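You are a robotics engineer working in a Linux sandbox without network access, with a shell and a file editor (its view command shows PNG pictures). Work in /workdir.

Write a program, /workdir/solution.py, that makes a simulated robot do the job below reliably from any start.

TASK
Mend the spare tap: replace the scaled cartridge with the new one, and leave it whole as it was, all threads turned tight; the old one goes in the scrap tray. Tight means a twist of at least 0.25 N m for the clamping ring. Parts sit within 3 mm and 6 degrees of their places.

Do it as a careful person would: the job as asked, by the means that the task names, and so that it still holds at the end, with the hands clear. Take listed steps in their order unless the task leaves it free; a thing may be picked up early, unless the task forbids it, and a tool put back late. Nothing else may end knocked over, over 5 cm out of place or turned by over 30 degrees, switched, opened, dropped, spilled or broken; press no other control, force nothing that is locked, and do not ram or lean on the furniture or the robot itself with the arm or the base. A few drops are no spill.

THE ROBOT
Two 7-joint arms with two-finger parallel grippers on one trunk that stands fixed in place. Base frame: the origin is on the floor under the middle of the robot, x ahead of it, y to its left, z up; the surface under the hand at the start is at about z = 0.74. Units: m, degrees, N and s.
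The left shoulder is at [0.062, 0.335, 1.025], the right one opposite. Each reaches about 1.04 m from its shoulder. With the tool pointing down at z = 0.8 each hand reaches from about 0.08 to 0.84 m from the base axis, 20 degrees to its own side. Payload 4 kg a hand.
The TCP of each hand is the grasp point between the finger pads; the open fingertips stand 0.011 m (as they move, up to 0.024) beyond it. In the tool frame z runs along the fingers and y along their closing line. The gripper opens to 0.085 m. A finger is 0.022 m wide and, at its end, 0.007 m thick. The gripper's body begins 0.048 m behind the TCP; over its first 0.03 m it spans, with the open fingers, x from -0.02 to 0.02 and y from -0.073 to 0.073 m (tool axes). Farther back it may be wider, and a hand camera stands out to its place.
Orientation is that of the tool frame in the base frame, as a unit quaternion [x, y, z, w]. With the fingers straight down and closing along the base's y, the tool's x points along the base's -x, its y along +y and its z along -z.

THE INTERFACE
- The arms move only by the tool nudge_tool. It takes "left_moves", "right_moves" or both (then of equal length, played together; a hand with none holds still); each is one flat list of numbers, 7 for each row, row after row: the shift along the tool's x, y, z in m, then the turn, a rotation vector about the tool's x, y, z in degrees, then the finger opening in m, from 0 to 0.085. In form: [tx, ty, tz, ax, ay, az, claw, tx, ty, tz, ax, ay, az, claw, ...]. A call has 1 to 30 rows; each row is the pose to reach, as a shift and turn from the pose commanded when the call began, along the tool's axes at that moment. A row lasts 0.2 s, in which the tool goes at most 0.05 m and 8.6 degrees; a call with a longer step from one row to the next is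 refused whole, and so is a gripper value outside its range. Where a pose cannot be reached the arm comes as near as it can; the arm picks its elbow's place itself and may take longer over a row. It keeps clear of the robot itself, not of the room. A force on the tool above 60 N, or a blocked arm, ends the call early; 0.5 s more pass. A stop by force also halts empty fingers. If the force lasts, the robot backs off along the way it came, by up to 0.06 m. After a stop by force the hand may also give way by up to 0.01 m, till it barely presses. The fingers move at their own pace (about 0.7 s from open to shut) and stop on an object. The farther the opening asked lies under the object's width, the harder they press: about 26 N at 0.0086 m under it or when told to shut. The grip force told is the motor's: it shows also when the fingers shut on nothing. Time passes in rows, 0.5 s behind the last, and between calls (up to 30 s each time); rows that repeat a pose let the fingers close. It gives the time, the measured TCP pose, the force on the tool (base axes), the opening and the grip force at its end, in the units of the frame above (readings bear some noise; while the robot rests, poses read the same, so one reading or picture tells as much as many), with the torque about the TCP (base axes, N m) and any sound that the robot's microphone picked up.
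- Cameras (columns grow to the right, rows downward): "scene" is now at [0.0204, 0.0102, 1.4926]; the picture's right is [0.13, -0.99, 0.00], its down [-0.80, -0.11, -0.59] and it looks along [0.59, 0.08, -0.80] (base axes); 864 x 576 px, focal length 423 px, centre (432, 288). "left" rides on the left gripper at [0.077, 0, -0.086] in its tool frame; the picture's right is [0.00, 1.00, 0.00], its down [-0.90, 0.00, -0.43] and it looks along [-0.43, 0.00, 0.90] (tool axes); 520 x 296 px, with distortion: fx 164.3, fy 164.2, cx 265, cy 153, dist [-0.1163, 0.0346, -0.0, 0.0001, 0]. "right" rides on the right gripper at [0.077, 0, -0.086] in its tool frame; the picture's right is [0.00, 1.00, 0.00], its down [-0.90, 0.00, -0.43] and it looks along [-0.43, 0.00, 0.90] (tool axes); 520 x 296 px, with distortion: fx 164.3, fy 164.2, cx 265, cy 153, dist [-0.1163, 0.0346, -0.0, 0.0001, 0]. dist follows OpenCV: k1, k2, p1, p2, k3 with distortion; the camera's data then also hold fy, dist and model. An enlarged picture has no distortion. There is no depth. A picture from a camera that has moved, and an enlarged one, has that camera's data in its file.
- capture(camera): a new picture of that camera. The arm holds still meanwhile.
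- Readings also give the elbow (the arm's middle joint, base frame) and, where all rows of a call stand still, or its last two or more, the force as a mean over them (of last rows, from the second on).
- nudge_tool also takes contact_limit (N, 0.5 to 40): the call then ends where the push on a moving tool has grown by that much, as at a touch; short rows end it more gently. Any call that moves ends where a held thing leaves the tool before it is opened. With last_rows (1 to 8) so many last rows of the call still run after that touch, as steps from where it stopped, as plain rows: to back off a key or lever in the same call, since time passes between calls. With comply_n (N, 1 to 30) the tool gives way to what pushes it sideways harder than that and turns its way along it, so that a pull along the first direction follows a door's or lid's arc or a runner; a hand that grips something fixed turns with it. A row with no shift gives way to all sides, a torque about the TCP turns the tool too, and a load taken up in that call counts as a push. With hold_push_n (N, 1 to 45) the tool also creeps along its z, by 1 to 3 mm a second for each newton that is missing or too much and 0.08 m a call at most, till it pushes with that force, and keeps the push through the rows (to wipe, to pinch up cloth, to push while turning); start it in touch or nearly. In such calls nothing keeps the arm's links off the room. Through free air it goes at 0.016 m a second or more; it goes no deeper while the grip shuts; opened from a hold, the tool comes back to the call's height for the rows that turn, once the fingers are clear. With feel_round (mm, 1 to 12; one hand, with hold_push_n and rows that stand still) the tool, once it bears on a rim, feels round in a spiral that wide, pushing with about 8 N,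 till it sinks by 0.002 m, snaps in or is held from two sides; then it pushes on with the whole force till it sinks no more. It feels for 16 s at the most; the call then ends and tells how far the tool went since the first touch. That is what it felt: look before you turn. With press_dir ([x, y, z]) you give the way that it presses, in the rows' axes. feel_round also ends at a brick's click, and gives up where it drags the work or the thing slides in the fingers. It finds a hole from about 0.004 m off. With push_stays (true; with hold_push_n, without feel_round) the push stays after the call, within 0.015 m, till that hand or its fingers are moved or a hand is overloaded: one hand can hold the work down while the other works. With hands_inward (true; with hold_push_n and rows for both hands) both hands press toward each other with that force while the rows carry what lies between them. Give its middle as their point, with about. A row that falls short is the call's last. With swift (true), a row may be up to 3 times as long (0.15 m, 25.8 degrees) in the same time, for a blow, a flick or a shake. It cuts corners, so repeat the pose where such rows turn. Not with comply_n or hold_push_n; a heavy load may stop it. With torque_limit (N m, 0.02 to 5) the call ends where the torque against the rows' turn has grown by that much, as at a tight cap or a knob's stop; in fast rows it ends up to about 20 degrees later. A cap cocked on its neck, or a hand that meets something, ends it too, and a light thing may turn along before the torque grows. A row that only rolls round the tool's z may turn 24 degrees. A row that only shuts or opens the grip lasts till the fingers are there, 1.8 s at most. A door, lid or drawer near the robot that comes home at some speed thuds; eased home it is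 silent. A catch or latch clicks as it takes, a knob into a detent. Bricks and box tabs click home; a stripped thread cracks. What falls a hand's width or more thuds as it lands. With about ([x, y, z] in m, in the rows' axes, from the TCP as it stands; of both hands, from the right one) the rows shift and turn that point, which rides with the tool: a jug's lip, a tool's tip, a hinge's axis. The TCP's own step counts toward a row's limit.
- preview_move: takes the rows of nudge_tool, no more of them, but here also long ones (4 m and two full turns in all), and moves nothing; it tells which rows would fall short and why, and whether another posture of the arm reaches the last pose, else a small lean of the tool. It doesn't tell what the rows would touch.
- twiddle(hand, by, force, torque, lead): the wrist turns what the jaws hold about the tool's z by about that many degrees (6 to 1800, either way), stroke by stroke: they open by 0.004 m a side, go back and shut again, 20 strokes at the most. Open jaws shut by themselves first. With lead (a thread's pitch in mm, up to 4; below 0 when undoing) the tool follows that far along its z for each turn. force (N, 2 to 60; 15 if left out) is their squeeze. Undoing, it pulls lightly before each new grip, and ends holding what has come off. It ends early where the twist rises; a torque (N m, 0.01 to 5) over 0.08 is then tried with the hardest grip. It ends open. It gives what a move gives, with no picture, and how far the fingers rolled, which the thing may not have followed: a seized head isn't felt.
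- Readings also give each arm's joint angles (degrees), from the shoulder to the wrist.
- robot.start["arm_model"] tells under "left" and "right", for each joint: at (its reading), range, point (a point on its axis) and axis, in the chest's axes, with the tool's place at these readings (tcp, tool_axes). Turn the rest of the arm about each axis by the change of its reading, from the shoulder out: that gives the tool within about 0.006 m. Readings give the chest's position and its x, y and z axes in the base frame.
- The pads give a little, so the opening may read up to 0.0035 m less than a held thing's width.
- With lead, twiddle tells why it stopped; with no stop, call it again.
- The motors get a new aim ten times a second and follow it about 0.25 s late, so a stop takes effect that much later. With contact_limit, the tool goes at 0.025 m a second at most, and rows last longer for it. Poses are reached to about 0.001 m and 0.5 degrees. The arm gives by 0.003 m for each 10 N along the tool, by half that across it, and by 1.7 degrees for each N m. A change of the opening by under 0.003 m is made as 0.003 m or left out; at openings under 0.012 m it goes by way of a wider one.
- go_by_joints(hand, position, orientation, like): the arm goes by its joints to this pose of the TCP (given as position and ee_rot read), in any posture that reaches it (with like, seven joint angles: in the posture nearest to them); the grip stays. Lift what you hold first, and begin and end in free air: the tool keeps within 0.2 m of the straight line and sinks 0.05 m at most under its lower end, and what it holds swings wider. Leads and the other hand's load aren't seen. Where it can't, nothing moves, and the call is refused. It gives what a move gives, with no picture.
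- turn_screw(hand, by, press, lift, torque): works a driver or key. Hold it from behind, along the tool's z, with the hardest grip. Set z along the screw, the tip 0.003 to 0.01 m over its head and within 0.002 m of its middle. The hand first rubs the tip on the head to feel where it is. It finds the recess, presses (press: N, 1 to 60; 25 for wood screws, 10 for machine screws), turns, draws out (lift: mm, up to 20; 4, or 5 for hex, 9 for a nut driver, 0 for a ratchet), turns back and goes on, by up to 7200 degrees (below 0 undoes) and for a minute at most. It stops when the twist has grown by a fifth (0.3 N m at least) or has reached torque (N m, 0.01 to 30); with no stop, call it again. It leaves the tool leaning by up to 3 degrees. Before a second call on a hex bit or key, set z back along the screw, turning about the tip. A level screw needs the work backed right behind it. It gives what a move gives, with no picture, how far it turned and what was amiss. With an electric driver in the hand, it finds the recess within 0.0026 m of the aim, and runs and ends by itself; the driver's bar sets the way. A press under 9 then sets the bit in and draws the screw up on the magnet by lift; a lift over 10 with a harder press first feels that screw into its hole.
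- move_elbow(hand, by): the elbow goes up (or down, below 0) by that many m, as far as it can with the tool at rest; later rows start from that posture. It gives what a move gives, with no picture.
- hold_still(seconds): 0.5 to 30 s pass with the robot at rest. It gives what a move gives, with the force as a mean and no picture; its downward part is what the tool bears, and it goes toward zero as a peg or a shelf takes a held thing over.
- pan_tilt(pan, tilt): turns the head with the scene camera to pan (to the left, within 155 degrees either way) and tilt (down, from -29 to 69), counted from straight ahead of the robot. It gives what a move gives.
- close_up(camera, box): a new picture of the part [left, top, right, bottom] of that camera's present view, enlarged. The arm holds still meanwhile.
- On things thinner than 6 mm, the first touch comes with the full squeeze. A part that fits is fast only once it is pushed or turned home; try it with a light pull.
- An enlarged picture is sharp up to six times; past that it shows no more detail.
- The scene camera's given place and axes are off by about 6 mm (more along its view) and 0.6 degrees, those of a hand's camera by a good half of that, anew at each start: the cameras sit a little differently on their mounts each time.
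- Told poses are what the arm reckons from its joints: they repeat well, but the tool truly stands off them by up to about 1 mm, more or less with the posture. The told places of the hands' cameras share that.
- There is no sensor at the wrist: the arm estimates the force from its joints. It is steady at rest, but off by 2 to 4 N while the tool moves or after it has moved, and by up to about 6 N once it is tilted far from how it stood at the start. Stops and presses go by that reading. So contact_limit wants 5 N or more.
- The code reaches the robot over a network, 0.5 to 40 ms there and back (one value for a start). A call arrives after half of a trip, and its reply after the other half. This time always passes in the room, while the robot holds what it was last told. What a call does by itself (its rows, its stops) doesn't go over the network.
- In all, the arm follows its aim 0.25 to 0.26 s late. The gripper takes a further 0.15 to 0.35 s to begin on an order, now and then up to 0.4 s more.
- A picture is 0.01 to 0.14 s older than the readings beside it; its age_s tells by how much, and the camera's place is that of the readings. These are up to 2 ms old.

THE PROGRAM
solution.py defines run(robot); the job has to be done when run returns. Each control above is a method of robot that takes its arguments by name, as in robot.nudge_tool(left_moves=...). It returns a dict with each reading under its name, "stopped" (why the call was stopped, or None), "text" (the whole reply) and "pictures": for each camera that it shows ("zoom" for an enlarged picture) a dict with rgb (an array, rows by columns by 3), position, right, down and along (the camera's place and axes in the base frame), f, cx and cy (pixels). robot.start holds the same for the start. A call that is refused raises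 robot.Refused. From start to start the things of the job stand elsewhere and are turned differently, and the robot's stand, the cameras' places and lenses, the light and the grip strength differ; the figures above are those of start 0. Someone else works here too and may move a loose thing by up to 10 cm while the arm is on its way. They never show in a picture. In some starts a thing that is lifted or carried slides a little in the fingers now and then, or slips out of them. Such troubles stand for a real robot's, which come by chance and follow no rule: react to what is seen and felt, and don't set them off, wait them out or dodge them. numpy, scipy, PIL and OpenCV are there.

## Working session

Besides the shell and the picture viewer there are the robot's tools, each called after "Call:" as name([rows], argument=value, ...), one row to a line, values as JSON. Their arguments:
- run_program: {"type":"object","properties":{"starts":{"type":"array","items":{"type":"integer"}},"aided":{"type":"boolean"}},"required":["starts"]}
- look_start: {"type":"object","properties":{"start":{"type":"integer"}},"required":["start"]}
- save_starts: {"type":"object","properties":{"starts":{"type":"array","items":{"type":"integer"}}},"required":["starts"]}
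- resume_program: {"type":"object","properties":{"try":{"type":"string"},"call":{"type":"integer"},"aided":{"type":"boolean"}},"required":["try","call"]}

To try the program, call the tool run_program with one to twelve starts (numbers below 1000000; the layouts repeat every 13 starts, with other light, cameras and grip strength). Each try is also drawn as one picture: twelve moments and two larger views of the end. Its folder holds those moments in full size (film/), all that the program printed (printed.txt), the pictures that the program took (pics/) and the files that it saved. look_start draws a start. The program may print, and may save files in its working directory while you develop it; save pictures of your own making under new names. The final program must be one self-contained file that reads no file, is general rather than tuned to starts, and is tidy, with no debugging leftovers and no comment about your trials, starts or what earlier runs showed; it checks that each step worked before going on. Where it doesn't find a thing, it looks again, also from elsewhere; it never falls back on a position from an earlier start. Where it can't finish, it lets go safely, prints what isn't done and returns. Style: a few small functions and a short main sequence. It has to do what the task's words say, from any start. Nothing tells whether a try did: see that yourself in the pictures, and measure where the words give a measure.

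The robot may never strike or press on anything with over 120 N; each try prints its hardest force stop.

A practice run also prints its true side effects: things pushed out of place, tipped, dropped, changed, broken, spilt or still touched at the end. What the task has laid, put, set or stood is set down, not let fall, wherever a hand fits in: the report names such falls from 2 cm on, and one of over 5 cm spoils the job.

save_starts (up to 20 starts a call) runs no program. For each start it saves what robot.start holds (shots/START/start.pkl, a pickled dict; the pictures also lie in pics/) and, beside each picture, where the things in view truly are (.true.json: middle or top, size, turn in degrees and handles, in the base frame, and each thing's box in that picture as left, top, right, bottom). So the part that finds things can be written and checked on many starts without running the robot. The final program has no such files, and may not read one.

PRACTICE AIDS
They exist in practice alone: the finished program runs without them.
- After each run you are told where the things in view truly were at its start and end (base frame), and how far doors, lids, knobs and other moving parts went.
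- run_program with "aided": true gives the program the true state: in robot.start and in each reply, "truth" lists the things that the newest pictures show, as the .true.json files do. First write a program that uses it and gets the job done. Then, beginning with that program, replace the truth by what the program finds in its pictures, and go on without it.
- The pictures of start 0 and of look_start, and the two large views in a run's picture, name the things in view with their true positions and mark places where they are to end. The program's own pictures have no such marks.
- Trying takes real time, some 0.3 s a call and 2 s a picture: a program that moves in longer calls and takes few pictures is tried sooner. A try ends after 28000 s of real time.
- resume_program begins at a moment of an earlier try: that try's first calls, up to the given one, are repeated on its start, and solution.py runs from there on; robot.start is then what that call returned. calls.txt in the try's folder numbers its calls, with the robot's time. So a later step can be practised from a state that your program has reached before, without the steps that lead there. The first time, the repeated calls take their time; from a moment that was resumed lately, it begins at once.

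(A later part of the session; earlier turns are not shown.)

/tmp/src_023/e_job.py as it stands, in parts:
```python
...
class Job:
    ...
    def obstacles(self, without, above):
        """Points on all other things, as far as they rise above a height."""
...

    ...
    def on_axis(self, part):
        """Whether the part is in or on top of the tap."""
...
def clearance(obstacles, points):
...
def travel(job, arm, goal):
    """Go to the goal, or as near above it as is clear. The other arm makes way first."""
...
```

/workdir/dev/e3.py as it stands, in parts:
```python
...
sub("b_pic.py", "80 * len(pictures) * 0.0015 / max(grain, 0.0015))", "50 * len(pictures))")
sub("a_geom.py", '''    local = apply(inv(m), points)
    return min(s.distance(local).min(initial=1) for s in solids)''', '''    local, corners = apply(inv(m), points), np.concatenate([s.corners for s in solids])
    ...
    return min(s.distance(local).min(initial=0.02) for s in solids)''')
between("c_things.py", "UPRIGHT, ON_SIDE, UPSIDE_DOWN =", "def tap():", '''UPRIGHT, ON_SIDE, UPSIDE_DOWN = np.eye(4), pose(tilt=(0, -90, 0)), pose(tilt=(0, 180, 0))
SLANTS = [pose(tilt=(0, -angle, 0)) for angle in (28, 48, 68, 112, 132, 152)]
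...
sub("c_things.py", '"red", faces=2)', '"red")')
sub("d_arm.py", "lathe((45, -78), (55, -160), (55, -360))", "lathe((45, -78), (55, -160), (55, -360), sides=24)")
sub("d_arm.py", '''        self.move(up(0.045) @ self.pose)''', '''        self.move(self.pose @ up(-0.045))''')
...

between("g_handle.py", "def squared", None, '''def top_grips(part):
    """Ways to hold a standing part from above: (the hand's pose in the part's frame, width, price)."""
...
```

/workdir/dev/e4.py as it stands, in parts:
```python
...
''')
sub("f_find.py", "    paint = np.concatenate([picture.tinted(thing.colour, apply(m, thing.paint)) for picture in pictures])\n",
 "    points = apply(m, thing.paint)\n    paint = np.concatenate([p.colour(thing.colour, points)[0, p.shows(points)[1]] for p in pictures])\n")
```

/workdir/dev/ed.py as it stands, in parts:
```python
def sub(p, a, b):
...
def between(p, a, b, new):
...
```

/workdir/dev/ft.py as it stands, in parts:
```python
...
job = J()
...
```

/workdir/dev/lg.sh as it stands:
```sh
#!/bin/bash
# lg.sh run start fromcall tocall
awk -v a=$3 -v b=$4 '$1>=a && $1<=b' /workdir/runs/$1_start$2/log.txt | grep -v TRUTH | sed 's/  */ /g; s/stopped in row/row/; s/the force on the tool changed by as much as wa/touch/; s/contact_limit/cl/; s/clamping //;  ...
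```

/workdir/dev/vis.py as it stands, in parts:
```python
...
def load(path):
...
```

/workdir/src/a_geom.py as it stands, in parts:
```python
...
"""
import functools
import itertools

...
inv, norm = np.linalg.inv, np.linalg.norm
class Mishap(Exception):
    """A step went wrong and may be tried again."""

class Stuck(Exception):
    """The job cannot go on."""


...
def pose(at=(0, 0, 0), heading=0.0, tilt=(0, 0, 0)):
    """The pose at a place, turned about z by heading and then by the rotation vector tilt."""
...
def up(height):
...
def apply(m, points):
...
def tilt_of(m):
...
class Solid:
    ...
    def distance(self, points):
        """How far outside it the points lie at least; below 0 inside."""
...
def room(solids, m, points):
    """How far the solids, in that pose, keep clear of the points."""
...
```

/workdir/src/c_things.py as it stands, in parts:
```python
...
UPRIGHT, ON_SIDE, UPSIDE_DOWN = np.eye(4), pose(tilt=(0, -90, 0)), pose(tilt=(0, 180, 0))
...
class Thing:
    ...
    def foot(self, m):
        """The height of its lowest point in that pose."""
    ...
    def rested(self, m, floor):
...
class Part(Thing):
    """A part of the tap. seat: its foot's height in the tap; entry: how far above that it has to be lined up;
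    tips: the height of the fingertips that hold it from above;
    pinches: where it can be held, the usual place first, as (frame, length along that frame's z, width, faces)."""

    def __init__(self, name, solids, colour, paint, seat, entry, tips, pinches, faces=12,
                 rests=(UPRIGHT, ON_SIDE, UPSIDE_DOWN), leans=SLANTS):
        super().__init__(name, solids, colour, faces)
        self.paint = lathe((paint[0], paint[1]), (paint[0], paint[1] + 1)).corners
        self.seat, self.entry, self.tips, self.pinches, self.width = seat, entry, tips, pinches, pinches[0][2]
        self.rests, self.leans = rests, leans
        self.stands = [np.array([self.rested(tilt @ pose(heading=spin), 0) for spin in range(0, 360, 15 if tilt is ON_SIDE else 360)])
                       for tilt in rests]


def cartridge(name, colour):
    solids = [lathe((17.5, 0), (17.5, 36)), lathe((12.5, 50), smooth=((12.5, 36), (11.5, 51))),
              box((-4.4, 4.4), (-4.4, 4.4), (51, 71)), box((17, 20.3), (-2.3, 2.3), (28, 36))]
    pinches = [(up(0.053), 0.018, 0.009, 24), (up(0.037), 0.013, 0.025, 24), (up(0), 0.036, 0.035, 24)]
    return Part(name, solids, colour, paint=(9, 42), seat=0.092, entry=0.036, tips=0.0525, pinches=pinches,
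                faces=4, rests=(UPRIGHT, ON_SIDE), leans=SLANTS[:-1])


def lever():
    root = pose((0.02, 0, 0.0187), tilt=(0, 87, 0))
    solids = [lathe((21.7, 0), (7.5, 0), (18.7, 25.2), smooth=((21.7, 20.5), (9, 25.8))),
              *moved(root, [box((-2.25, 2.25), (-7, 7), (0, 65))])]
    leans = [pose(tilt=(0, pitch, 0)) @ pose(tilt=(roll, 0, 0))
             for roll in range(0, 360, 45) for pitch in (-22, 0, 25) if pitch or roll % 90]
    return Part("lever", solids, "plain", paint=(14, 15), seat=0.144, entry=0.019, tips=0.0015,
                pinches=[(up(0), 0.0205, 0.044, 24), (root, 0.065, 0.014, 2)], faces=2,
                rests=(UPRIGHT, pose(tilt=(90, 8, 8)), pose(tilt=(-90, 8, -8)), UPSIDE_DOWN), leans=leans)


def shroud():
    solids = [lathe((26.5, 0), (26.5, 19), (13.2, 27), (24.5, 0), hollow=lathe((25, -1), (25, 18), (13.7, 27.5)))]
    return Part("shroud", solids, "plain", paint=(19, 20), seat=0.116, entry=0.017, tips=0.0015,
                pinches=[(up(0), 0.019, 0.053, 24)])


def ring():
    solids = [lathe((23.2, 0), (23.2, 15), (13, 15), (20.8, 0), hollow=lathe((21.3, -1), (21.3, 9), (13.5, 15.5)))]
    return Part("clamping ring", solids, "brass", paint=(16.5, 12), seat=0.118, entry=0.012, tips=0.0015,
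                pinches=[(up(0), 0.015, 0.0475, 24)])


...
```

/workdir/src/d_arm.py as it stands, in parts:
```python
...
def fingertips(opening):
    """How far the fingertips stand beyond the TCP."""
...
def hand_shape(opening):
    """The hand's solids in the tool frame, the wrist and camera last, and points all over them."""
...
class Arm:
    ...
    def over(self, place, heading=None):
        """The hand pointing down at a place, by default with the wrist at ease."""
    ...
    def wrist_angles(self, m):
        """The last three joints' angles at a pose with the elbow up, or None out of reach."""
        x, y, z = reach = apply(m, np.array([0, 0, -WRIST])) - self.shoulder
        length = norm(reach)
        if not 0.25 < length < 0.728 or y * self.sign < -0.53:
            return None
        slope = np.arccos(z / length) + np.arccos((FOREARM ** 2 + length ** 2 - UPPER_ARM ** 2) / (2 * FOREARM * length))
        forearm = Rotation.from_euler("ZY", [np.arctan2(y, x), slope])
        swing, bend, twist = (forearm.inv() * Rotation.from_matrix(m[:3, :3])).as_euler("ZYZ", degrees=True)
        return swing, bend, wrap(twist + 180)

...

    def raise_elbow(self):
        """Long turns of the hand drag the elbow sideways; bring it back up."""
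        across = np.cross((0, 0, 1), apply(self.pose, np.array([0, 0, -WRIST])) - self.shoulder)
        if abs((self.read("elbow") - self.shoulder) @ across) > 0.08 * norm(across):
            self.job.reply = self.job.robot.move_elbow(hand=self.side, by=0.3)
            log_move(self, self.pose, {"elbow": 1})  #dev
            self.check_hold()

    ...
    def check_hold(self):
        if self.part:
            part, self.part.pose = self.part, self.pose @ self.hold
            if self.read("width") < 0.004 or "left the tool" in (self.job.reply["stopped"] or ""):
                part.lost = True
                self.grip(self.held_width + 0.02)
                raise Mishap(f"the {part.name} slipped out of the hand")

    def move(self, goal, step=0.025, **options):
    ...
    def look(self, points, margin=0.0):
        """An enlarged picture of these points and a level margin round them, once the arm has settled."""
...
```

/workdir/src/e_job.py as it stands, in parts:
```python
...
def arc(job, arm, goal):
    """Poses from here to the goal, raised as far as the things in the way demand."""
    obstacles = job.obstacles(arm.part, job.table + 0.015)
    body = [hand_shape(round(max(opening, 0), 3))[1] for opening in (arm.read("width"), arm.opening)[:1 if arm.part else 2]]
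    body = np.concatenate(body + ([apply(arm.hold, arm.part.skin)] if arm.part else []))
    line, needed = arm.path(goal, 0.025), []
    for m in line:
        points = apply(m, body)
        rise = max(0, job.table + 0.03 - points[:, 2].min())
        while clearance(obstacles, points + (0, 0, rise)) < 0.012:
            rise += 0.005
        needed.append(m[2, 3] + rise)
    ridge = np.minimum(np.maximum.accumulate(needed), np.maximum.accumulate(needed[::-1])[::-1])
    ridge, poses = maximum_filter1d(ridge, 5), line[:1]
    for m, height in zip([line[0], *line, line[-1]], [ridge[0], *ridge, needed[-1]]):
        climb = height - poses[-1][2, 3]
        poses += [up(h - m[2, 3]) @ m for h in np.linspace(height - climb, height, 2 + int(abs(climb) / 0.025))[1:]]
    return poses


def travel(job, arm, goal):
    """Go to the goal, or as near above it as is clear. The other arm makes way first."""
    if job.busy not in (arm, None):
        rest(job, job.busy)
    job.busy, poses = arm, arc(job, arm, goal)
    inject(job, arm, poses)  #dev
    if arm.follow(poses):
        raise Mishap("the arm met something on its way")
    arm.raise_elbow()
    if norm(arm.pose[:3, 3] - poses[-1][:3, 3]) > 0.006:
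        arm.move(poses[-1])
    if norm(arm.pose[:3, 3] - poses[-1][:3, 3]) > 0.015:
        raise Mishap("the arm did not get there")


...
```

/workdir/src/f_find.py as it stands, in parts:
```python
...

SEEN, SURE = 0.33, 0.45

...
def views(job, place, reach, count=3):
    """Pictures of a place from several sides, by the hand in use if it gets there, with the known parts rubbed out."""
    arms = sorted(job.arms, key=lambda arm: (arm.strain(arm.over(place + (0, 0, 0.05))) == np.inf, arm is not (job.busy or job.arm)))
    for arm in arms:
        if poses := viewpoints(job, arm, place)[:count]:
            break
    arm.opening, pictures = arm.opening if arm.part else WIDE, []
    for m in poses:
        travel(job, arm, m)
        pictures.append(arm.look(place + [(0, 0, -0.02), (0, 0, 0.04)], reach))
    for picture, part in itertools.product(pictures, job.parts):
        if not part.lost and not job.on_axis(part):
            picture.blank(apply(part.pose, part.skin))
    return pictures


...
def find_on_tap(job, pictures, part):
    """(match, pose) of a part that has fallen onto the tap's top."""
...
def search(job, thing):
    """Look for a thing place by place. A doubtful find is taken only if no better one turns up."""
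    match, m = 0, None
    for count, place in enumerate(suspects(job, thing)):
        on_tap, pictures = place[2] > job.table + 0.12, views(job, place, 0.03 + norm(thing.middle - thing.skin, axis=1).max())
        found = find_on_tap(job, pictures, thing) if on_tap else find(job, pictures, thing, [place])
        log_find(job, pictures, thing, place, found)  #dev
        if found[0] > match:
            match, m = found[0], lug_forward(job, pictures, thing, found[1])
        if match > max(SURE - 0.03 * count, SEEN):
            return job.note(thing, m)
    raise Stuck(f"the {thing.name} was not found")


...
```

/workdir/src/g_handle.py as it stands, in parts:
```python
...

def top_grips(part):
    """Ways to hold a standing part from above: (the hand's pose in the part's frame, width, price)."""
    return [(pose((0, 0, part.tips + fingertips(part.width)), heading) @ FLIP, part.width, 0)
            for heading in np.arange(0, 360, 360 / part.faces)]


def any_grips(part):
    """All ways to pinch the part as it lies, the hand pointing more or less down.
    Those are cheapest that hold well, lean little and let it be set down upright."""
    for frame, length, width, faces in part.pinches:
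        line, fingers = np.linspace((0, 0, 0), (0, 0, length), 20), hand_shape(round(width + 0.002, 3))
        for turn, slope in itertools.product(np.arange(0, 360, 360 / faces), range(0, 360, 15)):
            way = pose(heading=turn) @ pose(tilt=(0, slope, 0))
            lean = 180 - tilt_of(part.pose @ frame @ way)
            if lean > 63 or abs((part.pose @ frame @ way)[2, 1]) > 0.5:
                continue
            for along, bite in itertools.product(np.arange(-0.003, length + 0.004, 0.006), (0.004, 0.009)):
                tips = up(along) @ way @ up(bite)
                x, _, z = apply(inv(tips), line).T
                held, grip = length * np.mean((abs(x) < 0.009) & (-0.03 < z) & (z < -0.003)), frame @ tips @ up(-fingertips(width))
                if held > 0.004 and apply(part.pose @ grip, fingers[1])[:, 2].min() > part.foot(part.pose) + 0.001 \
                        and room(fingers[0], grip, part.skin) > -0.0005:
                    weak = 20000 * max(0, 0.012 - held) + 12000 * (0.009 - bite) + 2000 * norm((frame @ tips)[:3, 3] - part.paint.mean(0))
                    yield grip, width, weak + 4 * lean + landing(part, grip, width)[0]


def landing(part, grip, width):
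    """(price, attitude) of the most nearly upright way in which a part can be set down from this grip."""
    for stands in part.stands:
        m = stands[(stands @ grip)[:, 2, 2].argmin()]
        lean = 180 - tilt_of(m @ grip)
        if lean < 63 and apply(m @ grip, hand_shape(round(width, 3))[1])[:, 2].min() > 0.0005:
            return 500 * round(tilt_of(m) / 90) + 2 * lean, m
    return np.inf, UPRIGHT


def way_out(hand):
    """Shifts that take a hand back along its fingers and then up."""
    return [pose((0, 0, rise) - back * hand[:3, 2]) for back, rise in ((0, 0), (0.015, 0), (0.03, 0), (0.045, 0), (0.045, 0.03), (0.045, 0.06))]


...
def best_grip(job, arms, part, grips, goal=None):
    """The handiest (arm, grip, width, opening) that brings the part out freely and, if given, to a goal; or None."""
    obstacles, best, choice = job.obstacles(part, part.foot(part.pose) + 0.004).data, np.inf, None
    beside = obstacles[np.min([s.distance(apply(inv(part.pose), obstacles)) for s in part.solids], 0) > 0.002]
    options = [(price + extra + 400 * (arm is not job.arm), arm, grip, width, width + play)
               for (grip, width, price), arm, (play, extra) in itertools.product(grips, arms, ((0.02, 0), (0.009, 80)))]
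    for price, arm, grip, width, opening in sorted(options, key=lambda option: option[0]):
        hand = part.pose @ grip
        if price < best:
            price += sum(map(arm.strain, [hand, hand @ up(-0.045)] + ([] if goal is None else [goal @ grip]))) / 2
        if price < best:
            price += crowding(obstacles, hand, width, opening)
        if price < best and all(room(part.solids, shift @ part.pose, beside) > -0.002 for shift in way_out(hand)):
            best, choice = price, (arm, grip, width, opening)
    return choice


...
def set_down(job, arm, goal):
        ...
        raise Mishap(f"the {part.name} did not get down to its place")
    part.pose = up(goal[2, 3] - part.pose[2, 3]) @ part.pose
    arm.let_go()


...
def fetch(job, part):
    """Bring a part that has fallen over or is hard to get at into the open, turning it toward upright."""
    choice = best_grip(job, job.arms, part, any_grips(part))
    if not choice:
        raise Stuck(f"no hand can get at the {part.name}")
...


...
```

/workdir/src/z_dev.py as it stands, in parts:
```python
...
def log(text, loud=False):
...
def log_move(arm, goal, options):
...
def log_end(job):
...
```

```bash
cd /workdir/dev && W=250 ./lg.sh 024 43 1 70 | grep -v "FIT" | grep -E "STEP|FOUND|set down|MISHAP|cl'" | cut -c1-180; echo; W=330 ./lg.sh 024 43 80 119 | grep -v "FIT" | head -60
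```

```text
 13 24.5 l p=[0.5937 0.0601 0.9421] h=-87.1 tilt=0.2 err=[ 0.7 0.3 15.3] F=[-2.5, 0.3, 0.4] Tz=-0.05 w=0.0 wr=52 q56=14,77 {'cl': 6} ['row 6 (left hand): touchs asked; the commande
 27 44.8 FOUND new views 3 at [ 0.4133 -0.011 0.7653] match 0.43 [ 0.4022 -0.0105 0.7592] tilt 90 TRUE [0.402, -0.011, 0.759] tilt 90
 36 58.1 FOUND new views 3 at [0.593 0.0598 0.8933] match 0.12 [0.5994 0.0528 0.9062] tilt 3 TRUE [0.402, -0.011, 0.759] tilt 90
 41 72.7 l p=[ 0.397 -0.0127 0.7691] h=-169.0 tilt=30.0 err=[ 1. 0.1 -0.7] F=[-0.6, -2.3, -1.5] Tz=0.2 w=0.0552 wr=42 q56=71,38 {'cl': 8} 
 43 77.5 l p=[ 0.3744 -0.0169 0.809 ] h=-169.0 tilt=30.0 err=[-0.4 0.5 0.7] F=[1.4, 0.0, 0.1] Tz=-0.11 w=0.0348 wr=47 q56=64,42 {'cl': 10} 
 46 87.4 l p=[ 0.4022 -0.0652 0.7817] h=29.9 tilt=60.0 err=[ 0.4 -0.4 10.3] F=[2.2, -2.2, 0.3] Tz=0.35 w=0.0348 wr=-141 q56=46,63 {'cl': 6} ['row 9 (left hand): touchs asked; the c
 46 87.4 set down new high 0.0023
 59 108.6 FOUND new views 3 at [ 0.4139 -0.0609 0.7553] match 0.56 [ 0.4132 -0.0576 0.7758] tilt 0 TRUE [0.412, -0.06, 0.775] tilt 0
 64 118.8 l p=[0.5923 0.0591 0.9157] h=-89.5 tilt=0.2 err=[-0.5 -0.4 -0.2] F=[-0.1, 1.1, -0.5] Tz=-0.06 w=0.0643 wr=68 q56=-8,72 {'cl': 8} 

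 81 143.0 FOUND lever views 3 at [ 0.2974 -0.006 0.7553] match 0.69 [ 0.2976 -0.0037 0.7532] tilt 180 TRUE [0.297, -0.004, 0.753] tilt 180
 82 152.5 l p=[ 0.3219 -0.0304 0.8084] h=-107.2 tilt=30.2 err=[ 0.3 -0.3 -0.7] F=[0.5, -1.8, 0.7] Tz=0.0 w=0.0643 wr=35 q56=13,70 
 85 154.6 l p=[ 0.3211 -0.0286 0.8051] h=-107.4 tilt=29.9 err=[-0.6 0.3 0.4] F=[0.7, -2.5, -1.0] Tz=0.04 w=0.0643 wr=35 q56=14,69 
 86 156.9 l p=[ 0.3267 -0.012 0.774 ] h=-107.6 tilt=29.6 err=[-0.3 0.3 -0.4] F=[-0.5, -1.3, 0.0] Tz=0.04 w=0.0643 wr=36 q56=13,63 {'cl': 8} 
 87 158.8 l p=[ 0.3268 -0.0121 0.7744] h=-107.6 tilt=29.7 err= F=[-0.5, -1.2, 0.1] Tz=0.03 w=0.0468 wr=36 q56=13,63 
 88 161.7 l p=[ 0.3202 -0.0341 0.8127] h=-107.6 tilt=29.7 err=[-0. -0.7 -0.8] F=[1.1, -1.3, -3.2] Tz=0.08 w=0.0468 wr=36 q56=13,70 {'cl': 10} 
 89 164.2 l p=[0.4063 0.0567 0.8055] h=-135.2 tilt=29.7 err=[0.1 0.2 1.1] F=[-0.8, -0.4, -3.1] Tz=-0.15 w=0.0468 wr=54 q56=32,44 
 90 166.8 l p=[0.407 0.0569 0.7744] h=-135.0 tilt=29.8 err=[0.8 0.4 8. ] F=[-0.5, -1.2, 0.4] Tz=0.13 w=0.0468 wr=51 q56=33,40 {'cl': 6} ['row 10 (left hand): touchs asked; the commanded ']
 90 166.8 set down lever high 0.0000
 91 168.1 l p=[0.407 0.0569 0.7744] h=-135.0 tilt=29.8 err= F=[-0.1, -1.1, -0.2] Tz=0.14 w=0.0676 wr=51 q56=33,40 
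 92 169.0 l p=[0.3907 0.0408 0.8131] h=-135.0 tilt=29.8 err=[-0.6 -0.2 -0.3] F=[0.5, 0.3, -2.3] Tz=0.14 w=0.0676 wr=52 q56=31,47 
 93 173.6 l p=[0.359 0.3295 1.0862] h=-60.0 tilt=0.2 err=[-1. -0.5 1.2] F=[-0.6, -1.6, 0.6] Tz=0.09 w=0.0676 wr=58 q56=1,81 
 94 173.6 CHANGE [0.3807 0.0708 0.7553] 0.60
 95 177.2 l p=[0.3807 0.1486 0.9742] h=-90.2 tilt=0.6 err=[-0. -0.2 -1.1] F=[-0.4, 0.1, -1.0] Tz=-0.12 w=0.0852 wr=66 q56=-5,62 
 98 181.0 l p=[ 0.3284 -0.0207 0.9749] h=-119.8 tilt=0.3 err=[ 0.5 -0.1 -0.4] F=[-2.4, -0.2, -0.5] Tz=0.14 w=0.0852 wr=71 q56=-4,65 
 101 184.8 l p=[ 0.4335 -0.0216 0.9754] h=-60.3 tilt=0.4 err=[ 0. -1. 0.1] F=[-1.5, 0.3, -0.7] Tz=-0.11 w=0.0852 wr=28 q56=-13,73 
 103 185.8 FOUND lever views 3 at [0.3807 0.0708 0.7553] match 0.61 [0.3842 0.0777 0.7532] tilt 180 TRUE [0.384, 0.078, 0.753] tilt 180
 104 195.0 l p=[0.3943 0.044 0.8084] h=-132.1 tilt=29.8 err=[-0.2 0.4 -0.7] F=[1.4, -0.4, 1.2] Tz=0.21 w=0.0643 wr=58 q56=22,45 
 107 197.1 l p=[0.3931 0.0447 0.8082] h=-138.4 tilt=26.1 err=[ 0.2 -0. 0.1] F=[0.6, -1.1, -1.3] Tz=0.16 w=0.0643 wr=62 q56=24,39 
 108 199.4 l p=[0.4052 0.0543 0.777 ] h=-138.1 tilt=26.1 err=[ 0.5 -0.2 0.3] F=[-1.2, -1.7, -0.1] Tz=0.11 w=0.0643 wr=61 q56=26,34 {'cl': 8} 
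 109 201.0 l p=[0.4049 0.0543 0.7772] h=-137.9 tilt=25.9 err= F=[-1.8, -1.1, 0.0] Tz=0.1 w=0.0468 wr=61 q56=26,33 
 110 203.9 l p=[0.3889 0.0414 0.8175] h=-137.9 tilt=25.9 err=[-0.9 -0.4 -0.2] F=[0.8, 0.0, -3.7] Tz=-0.09 w=0.0468 wr=62 q56=25,40 {'cl': 10} 
 111 206.4 l p=[0.3965 0.1323 0.8327] h=-112.6 tilt=30.0 err=[ -8.1 -116.5 34.3] F=[-1.4, -2.0, -4.6] Tz=0.09 w=0.0468 wr=60 q56=19,-19 ['left hand out of reach, approached as far as the arm can: row 8 (row 8: joint 4 at its end (1 is at ']
 112 207.5 l p=[0.3968 0.1341 0.8317] h=-112.5 tilt=30.5 err=[ -7.8 -114.7 33.3] F=[-2.0, -0.5, -5.6] Tz=0.02 w=0.0468 wr=75 q56=5,-20 ['left hand out of reach, approached as far as the arm can: row 1 (row 1: joint 4 at its end (1 is at ']
 112 207.5 MISHAP the arm did not get there
 113 209.0 l p=[0.397 0.136 0.8327] h=-111.9 tilt=30.7 err=[ -7.6 -112.8 34.3] F=[-2.4, 0.4, -5.4] Tz=0.01 w=0.0468 wr=88 q56=-8,-20 ['left hand out of reach, approached as far as the arm can: row 3 (row 3: joint 4 at its end (1 is at ']
 114 211.7 l p=[0.3998 0.1426 0.8312] h=-88.5 tilt=31.8 err=[ -4.8 -106.2 32.8] F=[-1.7, 1.4, -3.5] Tz=-0.05 w=0.0468 wr=132 q56=-68,-69 ['left hand out of reach, approached as far as the arm can: row 4 (row 4: joint 4 at its end (1 is at ']
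 115 216.5 l p=[0.3703 0.107 0.8459] h=85.5 tilt=31.5 err=[ -34.3 -141.8 47.5] F=[0.8, 0.7, -3.1] Tz=-0.06 w=0.0468 wr=-48 q56=-85,-96 
 115 216.5 MISHAP the arm did not get there
 116 218.8 l p=[0.3769 0.1263 0.8473] h=108.9 tilt=33.0 err=[ -27.7 -122.5 48.9] F=[-0.8, -1.0, -3.3] Tz=0.04 w=0.0468 wr=-78 q56=-77,-83 ['left hand out of reach, approached as far as the arm can: row 7 (row 7: joint 4 at its end (1 is at ']
 117 219.6 l p=[0.3812 0.1217 0.8466] h=108.9 tilt=32.8 err=[ -23.4 -127.1 48.2] F=[-0.5, 0.0, -3.3] Tz=0.04 w=0.0468 wr=-77 q56=-77,-83 
 118 222.4 l p=[0.3813 0.121 0.8471] h=108.9 tilt=33.1 err=[0. 0. 0.] F=[0.6, 0.9, -1.9] Tz=-0.12 w=0.0468 wr=-96 q56=-61,-34 {'elbow': 1} ['left hand out of reach, approached as far as the arm can: row 1']
 119 223.5 l p=[0.3826 0.1244 0.846 ] h=113.0 tilt=33.4 err=[ -22. -124.4 47.6] F=[-1.9, -0.8, -2.8] Tz=0.04 w=0.0468 wr=-89 q56=-70,-57 ['left hand out of reach, approached as far as the arm can: row 1 (row 1: joint 4 at its end (1 is at ']
 119 223.5 MISHAP the arm did not get there
```

```bash
cd /workdir/dev && W=200 ./lg.sh 024 40 1230 1348 | grep -v "FIT" | grep -E "STEP|FOUND|set down|MISHAP|cl'|CHANGE|READY|err= F" | cut -c1-170; grep -n "did not get there" -B4 ../runs/024_start45/log.txt | head -12 | cut -c1-400
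```

```text
1231 2967.4 CHANGE [ 0.6096 -0.0206 0.7898] 0.77
1240 2980.8 FOUND new views 3 at [ 0.6096 -0.0206 0.7898] match 0.00 TRUE [0.449, 0.019, 0.758] tilt 90
1240 2980.8 CHANGE [0.5936 0.0194 0.7898] 0.74
1249 2991.6 FOUND new views 3 at [0.5936 0.0194 0.7898] match 0.00 TRUE [0.449, 0.019, 0.758] tilt 90
1249 2991.6 CHANGE [0.5296 0.0434 0.7628] 0.72
1258 3002.8 FOUND new views 3 at [0.5296 0.0434 0.7628] match 0.00 TRUE [0.449, 0.019, 0.758] tilt 90
1258 3002.8 CHANGE [ 0.6336 -0.0486 0.7628] 0.70
1268 3019.7 FOUND new views 3 at [ 0.6336 -0.0486 0.7628] match 0.00 TRUE [0.449, 0.019, 0.758] tilt 90
1277 3034.8 FOUND new views 3 at [ 0.563 -0.011 0.7648] match 0.00 TRUE [0.449, 0.019, 0.758] tilt 90
1286 3046.6 FOUND new views 3 at [0.5934 0.0598 0.8928] match 0.00 [0.5877 0.0627 0.8909] tilt 3 TRUE [0.449, 0.019, 0.758] tilt 90
1301 3075.9 FOUND new views 3 at [0.4497 0.0221 0.7587] match 0.51 [0.4494 0.0215 0.7587] tilt 90 TRUE [0.449, 0.019, 0.758] tilt 90
1307 3089.3 l p=[0.4413 0.0185 0.7711] h=-172.5 tilt=0.1 err=[ 0.9 -0.1 -0. ] F=[-0.3, 0.9, 2.6] Tz=-0.02 w=0.0552 wr=117 q56=19,41 {'cl': 8} ['stops so far: 1']
1308 3091.1 l p=[0.441 0.0188 0.7714] h=-172.5 tilt=0.3 err= F=[-0.3, 0.9, 1.9] Tz=-0.05 w=0.0372 wr=117 q56=19,40 ['stops so far: 1']
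1309 3094.1 l p=[0.4406 0.019 0.8163] h=-172.5 tilt=0.3 err=[-0.3 0. -0.1] F=[-0.4, 1.1, -0.5] Tz=-0.13 w=0.0372 wr=118 q56=18,46 {'cl': 10} ['stops so far: 1']
1311 3100.1 l p=[ 0.4114 -0.0267 0.7715] h=-90.0 tilt=0.1 err=[-0.2 0.3 8.1] F=[0.9, 0.9, 2.5] Tz=-0.17 w=0.0372 wr=48 q56=-4,40 {'cl': 6} ['stops so far: 1', 'row 10 (le
1311 3100.1 set down new high 0.0001
1312 3101.4 l p=[ 0.4114 -0.0267 0.7715] h=-90.0 tilt=0.2 err= F=[1.1, 0.8, 2.0] Tz=-0.16 w=0.0571 wr=48 q56=-4,40 ['stops so far: 1']
1315 3107.5 CHANGE [ 0.3976 -0.0286 0.7548] 0.89
1324 3120.9 FOUND new views 3 at [ 0.3976 -0.0286 0.7548] match 0.49 [ 0.4103 -0.0176 0.7587] tilt 90 TRUE [0.411, -0.018, 0.757] tilt 90
1329 3131.6 l p=[0.4135 0.0226 0.77 ] h=-81.5 tilt=33.3 err=[0. 0.6 0.4] F=[-1.2, 2.7, 3.9] Tz=-0.03 w=0.0293 wr=99 q56=-38,35 {'cl': 8} ['stops so far: 1']
1330 3132.9 l p=[0.4134 0.0225 0.7686] h=-81.4 tilt=33.3 err= F=[-0.4, 1.4, 3.0] Tz=0.02 w=0.012 wr=99 q56=-38,35 ['stops so far: 1']
1331 3136.0 l p=[0.4235 0.0449 0.8071] h=-81.4 tilt=33.3 err=[ 0.1 -0.2 0.9] F=[-1.4, 0.2, 1.1] Tz=0.06 w=0.012 wr=97 q56=-35,41 {'cl': 10} ['stops so far: 1']
1334 3144.2 l p=[ 0.4034 -0.0025 0.8167] h=-134.7 tilt=60.1 err=[0.2 0.5 9. ] F=[0.9, -1.3, 0.9] Tz=0.1 w=0.012 wr=35 q56=44,75 {'cl': 6} ['stops so far: 1', 'row 10 (lef
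1334 3144.2 set down new high 0.0010
1335 3145.4 l p=[ 0.4034 -0.0025 0.8167] h=-134.8 tilt=60.2 err= F=[0.9, -1.3, 0.3] Tz=0.11 w=0.0316 wr=35 q56=44,75 ['stops so far: 1']
1338 3151.3 CHANGE [0.4056 0.0074 0.7548] 0.77
1347 3164.7 FOUND new views 3 at [0.4056 0.0074 0.7548] match 0.53 [0.4138 0.0077 0.7753] tilt 0 TRUE [0.412, 0.005, 0.775] tilt 0
1348 3164.7 READY new after 197 s at [0.4129 0.0059 0.7753] tilt 0; true [0.412, 0.005, 0.775] yaw 20.0 tilt 0
353- 317  660.4    l p=[0.3603 0.3303 1.0849] h=-60.1 tilt=0.3 err=[ 0.3  0.3 -0.1] F=[-0.7, -1.9, -2.0] Tz=-0.07 w=0.0853 wr=60 q56=1,80  
354- 318  663.4    r p=[ 0.1584 -0.3789  1.0124] h=34.8 tilt=0.2 err=[35.7  9.8 36.3] F=[2.6, 2.2, 0.8] Tz=0.04 w=0.0853 wr=-33 q56=10,78  ['right hand out of reach, approached as far as the arm can: row 12 (row 12: the arm would meet the ro']
355- 319  664.2    r p=[ 0.1587 -0.3787  1.0125] h=34.8 tilt=0.2 err=[0. 0. 0.] F=[2.4, 2.2, 0.8] Tz=0.03 w=0.0853 wr=-33 q56=10,78 {'elbow': 1} ['right hand out of reach, approached as far as the arm can: row 1']
356- 320  664.9    r p=[ 0.1575 -0.3794  1.0124] h=34.3 tilt=0.3 err=[34.8  9.3 36.3] F=[1.2, 1.6, 0.2] Tz=0.02 w=0.0853 wr=-32 q56=10,79  ['right hand out of reach, approached as far as the arm can: row 1 (row 1: the arm would meet the robo']
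357: 320  664.9 MISHAP the arm did not get there
--
489- 442  989.7 FIT 231 scaled cartridge match=0.55 col=-1.00 p=[ 0.2194 -0.3517  0.7586] h=168.4 tilt=90.5 
490- 443  998.1    l p=[0.3599 0.331  1.0829] h=-60.1 tilt=0.4 err=[-0.1  1.  -2.1] F=[-1.1, -1.8, -1.5] Tz=0.08 w=0.0853 wr=60 q56=1,80  
491- 444 1001.0    r p=[ 0.1628 -0.3792  1.0164] h=35.7 tilt=0.2 err=[45.1 11.5 40.3] F=[1.4, 1.4, 0.7] Tz=-0.06 w=0.0853 wr=-50 q56=4,77  ['right hand out of reach, approached as far as the arm can: row 12 (row 12: the arm would meet the ro']
492- 445 1001.7    r p=[ 0.1631 -0.3792  1.0166] h=35.7 tilt=0.2 err=[45.4 11.5 40.5] F=[1.3, 1.2, 0.7] Tz=-0.06 w=0.0853 wr=-50 q56=4,77  ['right hand out of reach, approached as far as the arm can: row 1 (row 1: the arm would meet the robo']
493: 445 1001.7 MISHAP the arm did not get there
--
```

```bash
cd /workdir && grep -n "^ *11[0-2]" runs/024_start43/calls.txt | cut -c1-700; python3 - <<'E'
import pickle, glob, numpy as np
s = pickle.load(open(sorted(glob.glob('/workdir/shots/*/start.pkl'))[0],'rb'))
for j in s['arm_model']['left']['joints'] if 'joints' in s['arm_model']['left'] else s['arm_model']['left'].items(): print(j)
E
W=250 dev/lg.sh 024 43 104 111 | grep FIT
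```

```text
110:110 203.9 s nudge_tool
111:111 206.4 s nudge_tool
112:112 207.5 s nudge_tool
('at', [24.53, -1.3, -3.11, 80.72, -0.03, 100.44, 152.57])
('range', [[-175.0, 175.0], [-126.0, 126.0], [-175.0, 175.0], [2.0, 145.0], [-175.0, 175.0], [-117.0, 117.0], [-175.0, 175.0]])
('point', [[0.06, 0.33, -0.1284], [0.0622, 0.3349, 0.0], [0.0605, 0.3427, 0.2103], [0.0532, 0.339, 0.4206], [0.2318, 0.2383, 0.4589], [0.3239, 0.1898, 0.4783], [0.3242, 0.1896, 0.3109]])
('axis', [[0.0, 0.0, -1.0], [0.4151, 0.9098, 0.0], [-0.0207, 0.0094, 0.9997], [0.4638, 0.8859, 0.0012], [0.8708, -0.4561, 0.1836], [0.4639, 0.8859, 0.0007], [0.0024, -0.0005, -1.0]])
('slides', [False, False, False, False, False, False, False])
('tcp', [0.3246, 0.1895, 0.1688])
('tool_axes', [[-1.0, 0.0036, -0.0024], [0.0036, 1.0, -0.0005], [0.0024, -0.0005, -1.0]])
 106 196.0 FIT 35 lever match=0.38 col=1.00 p=[0.4116 0.0611 0.7661] h=150.4 tilt=180.0 TRUE [0.384, 0.078, 0.753] yaw 61.0 tilt 180 err=[-0.3 -3.6 0.2]
 106 196.0 FIT 36 lever match=0.59 col=1.00 p=[0.4092 0.0583 0.7679] h=146.4 tilt=175.8 TRUE [0.384, 0.078, 0.753] yaw 61.0 tilt 180 err=[-1.7 -5.2 2.4]
```

```bash
cd /workdir && python3 - <<'E'
import re, glob, numpy as np
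rows=[]
for f in sorted(glob.glob('runs/024_start*/log.txt')):
    for l in open(f):
        m = re.search(r"^ *(\d+) .*FOUND (.*) views (\d) at \[(.*?)\] match ([0-9.]+) \[(.*?)\] tilt (\d+) TRUE \[(.*?)\] tilt (\S+)", l)
        if m:
            p=np.array(m[6].split(),float); t=np.array(m[8].split(','),float)
            rows.append((m[2], float(m[5]), np.linalg.norm(p-t)<0.015, int(m[7]), m[9], f[-10:-8]+':'+m[1], p))
for name in sorted({r[0] for r in rows}):
    print(name)
    print(' true ', sorted((r[1], r[3], r[4]) for r in rows if r[0]==name and r[2]))
    print(' false', sorted(((r[1], r[3], r[5], list(r[6].round(2))) for r in rows if r[0]==name and not r[2]), reverse=True)[:6])
E
```

```text
lever
 true  [(0.47, 90, '90'), (0.48, 90, '90'), (0.48, 90, '90'), (0.48, 90, '90'), (0.49, 90, '90'), (0.49, 90, '90'), (0.49, 90, '90'), (0.49, 90, '90'), (0.49, 90, '90'), (0.49, 90, '90'), (0.49, 90, '90'), (0.5, 90, '90'), (0.5, 90, '90'), (0.52, 0, '0'), (0.52, 90, '90'), (0.52, 90, '90'), (0.52, 90, '90'), (0.52, 180, '180'), (0.53, 90, '90'), (0.53, 90, '90'), (0.57, 0, '0'), (0.6, 0, '0'), (0.6, 180, '180'), (0.61, 0, '0'), (0.61, 180, '180'), (0.61, 180, '180'), (0.64, 180, '176'), (0.65, 0, '0'), (0.66, 180, '180'), (0.67, 0, '0'), (0.69, 180, '180')]
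 false [(0.35, 90, '47:82', [np.float64(0.7), np.float64(-0.02), np.float64(0.8)]), (0.24, 22, '47:91', [np.float64(0.64), np.float64(-0.02), np.float64(0.81)]), (0.23, 90, '47:72', [np.float64(0.7), np.float64(-0.04), np.float64(0.77)]), (0.19, 54, '47:100', [np.float64(0.66), np.float64(-0.0), np.float64(0.93)])]
new cartridge
 true  [(0.32, 112, '120'), (0.33, 116, '118'), (0.33, 118, '120'), (0.34, 112, '118'), (0.35, 117, '120'), (0.4, 90, '90'), (0.42, 90, '90'), (0.42, 90, '90'), (0.43, 90, '90'), (0.45, 90, '90'), (0.47, 90, '90'), (0.47, 90, '90'), (0.48, 0, '0'), (0.49, 90, '90'), (0.49, 90, '90'), (0.49, 90, '90'), (0.49, 90, '90'), (0.5, 0, '0'), (0.51, 90, '90'), (0.52, 0, '0'), (0.53, 0, '0'), (0.53, 0, '0'), (0.54, 0, '0'), (0.54, 0, '0'), (0.56, 0, '0'), (0.56, 0, '0'), (0.57, 0, '0'), (0.58, 0, '0'), (0.6, 0, '0')]
 false [(0.17, 112, '45:946', [np.float64(0.67), np.float64(-0.16), np.float64(0.77)]), (0.12, 3, '43:36', [np.float64(0.6), np.float64(0.05), np.float64(0.91)]), (0.12, 2, '40:37', [np.float64(0.6), np.float64(0.06), np.float64(0.91)]), (0.1, 90, '45:955', [np.float64(0.64), np.float64(-0.18), np.float64(0.77)]), (0.05, 3, '42:196', [np.float64(0.64), np.float64(-0.04), np.float64(0.88)]), (0.04, 1, '47:372', [np.float64(0.64), np.float64(0.0), np.float64(0.88)])]
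scaled cartridge
 true  [(0.26, 30, '0'), (0.27, 30, '0'), (0.28, 30, '0'), (0.29, 14, '0'), (0.3, 14, '0'), (0.3, 14, '0'), (0.31, 13, '0'), (0.31, 14, '0'), (0.31, 15, '0'), (0.32, 12, '0'), (0.35, 11, '0'), (0.35, 11, '0'), (0.36, 11, '0'), (0.36, 11, '0'), (0.37, 12, '0')]
 false [(0.31, 97, '45:659', [np.float64(0.54), np.float64(-0.04), np.float64(0.77)]), (0.3, 132, '40:707', [np.float64(0.63), np.float64(-0.0), np.float64(0.78)]), (0.25, 98, '45:266', [np.float64(0.55), np.float64(-0.18), np.float64(0.77)]), (0.25, 97, '45:516', [np.float64(0.55), np.float64(-0.18), np.float64(0.77)]), (0.24, 90, '40:791', [np.float64(0.52), np.float64(0.03), np.float64(0.77)]), (0.23, 98, '45:392', [np.float64(0.55), np.float64(-0.18), np.float64(0.77)])]
```

```bash
cd /workdir/dev && cat ed.py cfg.sh build.py && cp -r ../src /tmp/src_024 && cat > e1.py <<'E'
from ed import *
sub("c_things.py", '''    pinches: where it can be held, the usual place first, as (frame, length along that frame's z, width, faces)."""

    def __init__(self, name, solids, colour, paint, seat, entry, tips, pinches, faces=12,
''', '''    pinches: where it can be held, the usual place first, as (frame, length along that frame's z, width, faces);
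    heavy: its centre of mass; stands: the poses on a floor in which it can be let go."""

    def __init__(self, name, solids, colour, paint, seat, entry, tips, pinches, heavy, faces=12,
''')
between("c_things.py", "        self.rests, self.leans = rests, leans\n", "def cartridge", '''        self.rests, self.leans, self.heavy = rests, leans, np.array(heavy)
        spins = [pose(heading=spin) for spin in range(0, 360, 15)]
        askew = [self.rested(pose(tilt=(0, -angle, 0)) @ spin, 0) for angle in (30, 45, 58) for spin in spins]
        self.stands = np.array([self.rested(tilt @ spin, 0) for tilt in rests for spin in spins[:None if tilt is ON_SIDE else 1]]
                               + [m for m in askew if self.rights_itself(m)])

    def rights_itself(self, m):
        """Whether it rests on its foot's rim in this pose, which leans toward -x, and would tip back upright."""
        rim = apply(m, self.solids[0].corners)
        lowest = rim[rim[:, 2].argmin()]
        return lowest[2] < 0.001 and apply(m, self.heavy)[0] > lowest[0] + 0.0025


''')
sub("c_things.py", '''tips=0.0525, pinches=pinches,
                faces=4,''', '''tips=0.0525, pinches=pinches,
                heavy=(0, 0, 0.028), faces=4,''')
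sub("c_things.py", "(root, 0.065, 0.014, 2)], faces=2,", "(root, 0.065, 0.014, 2)], heavy=(0.006, 0, 0.014), faces=2,")
sub("c_things.py", "pinches=[(up(0), 0.019, 0.053, 24)])", "pinches=[(up(0), 0.019, 0.053, 24)], heavy=(0, 0, 0.015))")
sub("c_things.py", "pinches=[(up(0), 0.015, 0.0475, 24)])", "pinches=[(up(0), 0.015, 0.0475, 24)], heavy=(0, 0, 0.0095))")
between("g_handle.py", "def any_grips", "def way_out", '''def any_grips(part):
    """All ways to pinch the part as it lies, the hand pointing more or less down.
    Those are cheapest that hold well, lean little and let it be set down upright."""
    for frame, length, width, faces in part.pinches:
        line, shut, ajar = np.linspace((0, 0, 0), (0, 0, length), 20), hand_shape(width + 0.002), hand_shape(width + 0.009)
        for turn, slope in itertools.product(np.arange(0, 360, 360 / faces), range(0, 360, 15)):
            way = pose(heading=turn) @ pose(tilt=(0, slope, 0))
            lean = 180 - tilt_of(part.pose @ frame @ way)
            if lean > LEAN or abs((part.pose @ frame @ way)[2, 1]) > 0.5:
                continue
            for along, bite in itertools.product(np.arange(-0.009, length + 0.01, 0.004), (0.004, 0.009)):
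                tips = up(along) @ way @ up(bite)
                x, _, z = apply(inv(tips), line).T
                held, grip = length * np.mean((abs(x) < 0.009) & (-0.03 < z) & (z < -0.003)), frame @ tips @ up(-fingertips(width))
                if held > 0.004 and apply(part.pose @ grip, shut[1])[:, 2].min() > part.foot(part.pose) + 0.001 \\
                        and room(shut[0], grip, part.skin) > -0.0005 and room(ajar[0], grip, part.skin) > 0.0025:
                    weak = 20000 * max(0, 0.012 - held) + 12000 * (0.009 - bite) + 2000 * norm((frame @ tips)[:3, 3] - part.heavy)
                    yield grip, width, weak + 4 * lean + landing(part, grip, width)[0]


def landing(part, grip, width):
    """(price, pose) of the most nearly upright way in which a part can be set down from this grip."""
    hands, corners = part.stands @ grip, np.concatenate([s.corners for s in hand_shape(round(width, 3))[0]])
    tilts, leans = np.degrees(np.arccos(np.clip([part.stands[:, 2, 2], -hands[:, 2, 2]], -1, 1)))
    free = (leans < LEAN) & (abs(hands[:, 2, 1]) < 0.5) & ((corners @ hands[:, 2, :3].T + hands[:, 2, 3]).min(0) > 0.0005)
    prices = np.where(free, 5 * tilts + 600 * (tilts // 75) + 2 * leans, np.inf)
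    return prices.min(), part.stands[prices.argmin()]


''')
sub("g_handle.py", "def top_grips", "LEAN = 63\n\n\ndef top_grips")
sub("g_handle.py", '''    beside = obstacles[np.min([s.distance(apply(inv(part.pose), obstacles)) for s in part.solids], 0) > 0.002]
''', '''    apart = np.min([s.distance(apply(inv(part.pose), obstacles)) for s in part.solids], 0) > 0.002
    beside = obstacles[apart & (not job.on_axis(part))]
''')
sub("g_handle.py", '''    choice = best_grip(job, job.arms, part, any_grips(part))
    if not choice:''', '''    choice = part not in job.fitted and best_grip(job, job.arms, part, any_grips(part))
    if not choice:''')
E
python3 e1.py; grep -n "def sub" -A12 ed.py | head -5
```

```text
def sub(p, a, b):
    p = "/workdir/src/" + p
    s = open(p).read(); assert s.count(a) == 1, (p, a, s.count(a)); open(p, 'w').write(s.replace(a, b))
def between(p, a, b, new):
    p = "/workdir/src/" + p
    s = open(p).read(); i = s.index(a); j = s.index(b, i) if b else len(s); open(p, 'w').write(s[:i] + new + s[j:])
#!/bin/bash
# cfg.sh DROP TILT SEED ONLY TORTURE
sed -i "s/^DROP = .*/DROP = $1/; s/^SEED, ONLY, TILT = .*/SEED, ONLY, TILT = ${3:-0}, \"$4\", ${2:-0}/; s/^TORTURE = .*/TORTURE = \"$5\"/" /workdir/src/z_dev.py; python3 /workdir/dev/build.py
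import sys, re, glob
final = "final" in sys.argv
files = sorted(glob.glob("/workdir/src/[a-y]_*.py")) + ([] if final else ["/workdir/src/z_dev.py"])
s = "".join(open(f).read() for f in files)
if final: s = "".join(l for l in s.splitlines(True) if not l.rstrip().endswith("#dev"))
open("/workdir/solution.py", "w").write(s)
compile(s, "solution.py", "exec"); print(len(s.splitlines()), "lines")
1:def sub(p, a, b):
2-    p = "/workdir/src/" + p
3-    s = open(p).read(); assert s.count(a) == 1, (p, a, s.count(a)); open(p, 'w').write(s.replace(a, b))
4-def between(p, a, b, new):
5-    p = "/workdir/src/" + p
```

```bash
cd /workdir/dev && cat > e2.py <<'E'
from ed import *
sub("d_arm.py", "        if not 0.25 < length < 0.728 or y * self.sign < -0.53:", "        if not 0.25 < length < 0.728 or np.hypot(x, y) < 0.2 or y * self.sign < -0.53:")
sub("d_arm.py", '''    def raise_elbow(self):''', '''    def straightens(self, m):
        """Whether the hand comes in line with the forearm at a pose, so that the wrist may flip over."""
        swing, bend, _ = self.wrist_angles(m) or (0, 90, 0)
        return bend < 22 or abs(swing) > 105

    def unwind(self):
        """Rise well above everything and go by the joints to the posture of the start."""
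        self.move(up(max(0, 1.1 - self.pose[2, 3])) @ self.pose)
        start = {name: self.job.robot.start[f"{self.side}_{name}"] for name in ("position", "ee_rot", "joint angles")}
        self.job.reply = self.job.robot.go_by_joints(hand=self.side, position=[*start["position"][:2], 1.15],
                                                     orientation=start["ee_rot"], like=start["joint angles"])
        log_move(self, self.pose, {"unwind": 1})  #dev
        self.check_hold()

    def raise_elbow(self):''')
sub("e_job.py", "        while clearance(obstacles, points + (0, 0, rise)) < 0.012:", "        while clearance(obstacles, points + (0, 0, rise)) < 0.012 or rise < 0.2 and arm.straightens(up(rise) @ m):")
sub("e_job.py", '''        raise Mishap("the arm did not get there")''', '''        arm.unwind()
        raise OutOfReach("the arm did not get there")''')
sub("a_geom.py", '''class Stuck(Exception):''', '''class OutOfReach(Mishap):
    """The arm fell short of its goal."""


class Stuck(Exception):''')
sub("a_geom.py", "import functools\n", "import contextlib\nimport functools\n")
sub("f_find.py", '''        travel(job, arm, m)
        pictures.append(arm.look(place + [(0, 0, -0.02), (0, 0, 0.04)], reach))''', '''        with contextlib.suppress(OutOfReach):
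            travel(job, arm, m)
            pictures.append(arm.look(place + [(0, 0, -0.02), (0, 0, 0.04)], reach))''')
sub("f_find.py", "SEEN, SURE = 0.33, 0.45", "SEEN, SURE = 0.31, 0.42")
sub("g_handle.py", '''    part.pose = up(goal[2, 3] - part.pose[2, 3]) @ part.pose
''', '''    part.pose, part.lost = up(goal[2, 3] - part.pose[2, 3]) @ part.pose, tilt_of(goal) > 8
''')
sub("z_dev.py", '''            part.lost = True
    log_end(job)''', '''            if part in job.fitted or job.on_axis(part): break
            part.lost = True
    log_end(job)''')
E
python3 e2.py; grep -n "def find_on_tap" -B12 ../src/f_find.py | head -20; python3 build.py; export OMP_NUM_THREADS=1; python3 gt.py 024:45:80 024:43:81 024:43:103 024:46:100 024:40:1301 024:43:27
```

```text
77-
78-def find(job, pictures, thing, cells):
79-    """(match, pose) of a thing within 3 cm of one of these places, however it lies."""
80-    patch, props = grid(*[np.linspace(-0.04, 0.04, 30)] * 2), job.obstacles(thing, job.table + 0.02)
81-    cells = [cell for cell in cells if any(p.colour(thing.colour, cell + patch).mean() > 0.01 for p in pictures)]
82-    spots = [pose((*cell[:2], floor)) for cell in cells for floor in job.floors(cell, 0.03, thing)]
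83-    propped = [spot for spot in spots if props.query(spot[:3, 3])[0] < 0.055]
84-    groups = [[spot @ m for m in thing.attitudes(tilt) for spot in spots] for tilt in thing.rests]
85-    groups.append([spot @ m for tilt in thing.leans for m in thing.attitudes(tilt) for spot in propped])
86-    return best_of(measure(job, pictures, thing, guesses, 0.03, 0.003) for guesses in groups if guesses)
87-
88-
89:def find_on_tap(job, pictures, part):
1591 lines
024:45:80 lever tilt 88 n=284 0.5+0.0s right w=0.044 o=0.064 lean 4 room 19.3 tips [2.3294 8.6933 3.    ] -> tilt 45 lean 45 at [ 0.4118 -0.1167  0.7564]
024:43:81 lever tilt 178 n=1392 1.3+0.0s left w=0.044 o=0.064 lean 29 room 13.8 tips [-1.1647  4.3467 10.7942] -> tilt 90 lean 61 at [ 0.4127 -0.1489  0.762 ]
024:43:103 lever tilt 179 n=1378 1.3+0.0s left w=0.044 o=0.064 lean 29 room 16.5 tips [-1.1647  4.3467 10.7942] -> tilt 90 lean 61 at [0.4092 0.2411 0.762 ]
024:46:100 lever tilt 84 n=211 0.4+0.0s left w=0.044 o=0.064 lean 10 room 20.0 tips [-0.     -8.6933  0.6706] -> tilt 45 lean 30 at [ 0.4608 -0.016   0.7557]
024:40:1301 new cart tilt 90 n=875 1.4+0.5s left w=0.035 o=0.055 lean 10 room 15.1 tips [-8.6933 -2.3294 27.    ] -> tilt 90 lean 0 at [ 0.4116 -0.0546  0.7573]
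024:43:27 new cart tilt 88 n=940 1.3+0.0s left w=0.035 o=0.055 lean 28 room 20.0 tips [-7.7942  0.     26.5   ] -> tilt 0 lean 60 at [ 0.4119 -0.0589  0.7403]
```

```bash
cd /workdir/dev && cat > e3.py <<'E'
from ed import *
sub("f_find.py", "        found = find_on_tap(job, pictures, thing) if on_tap else", "        found = find_on_tap(job, pictures, thing) if on_tap and pictures else")
E
python3 e3.py; ./cfg.sh 0 0 0 "" 22221
```

```text
1591 lines
```

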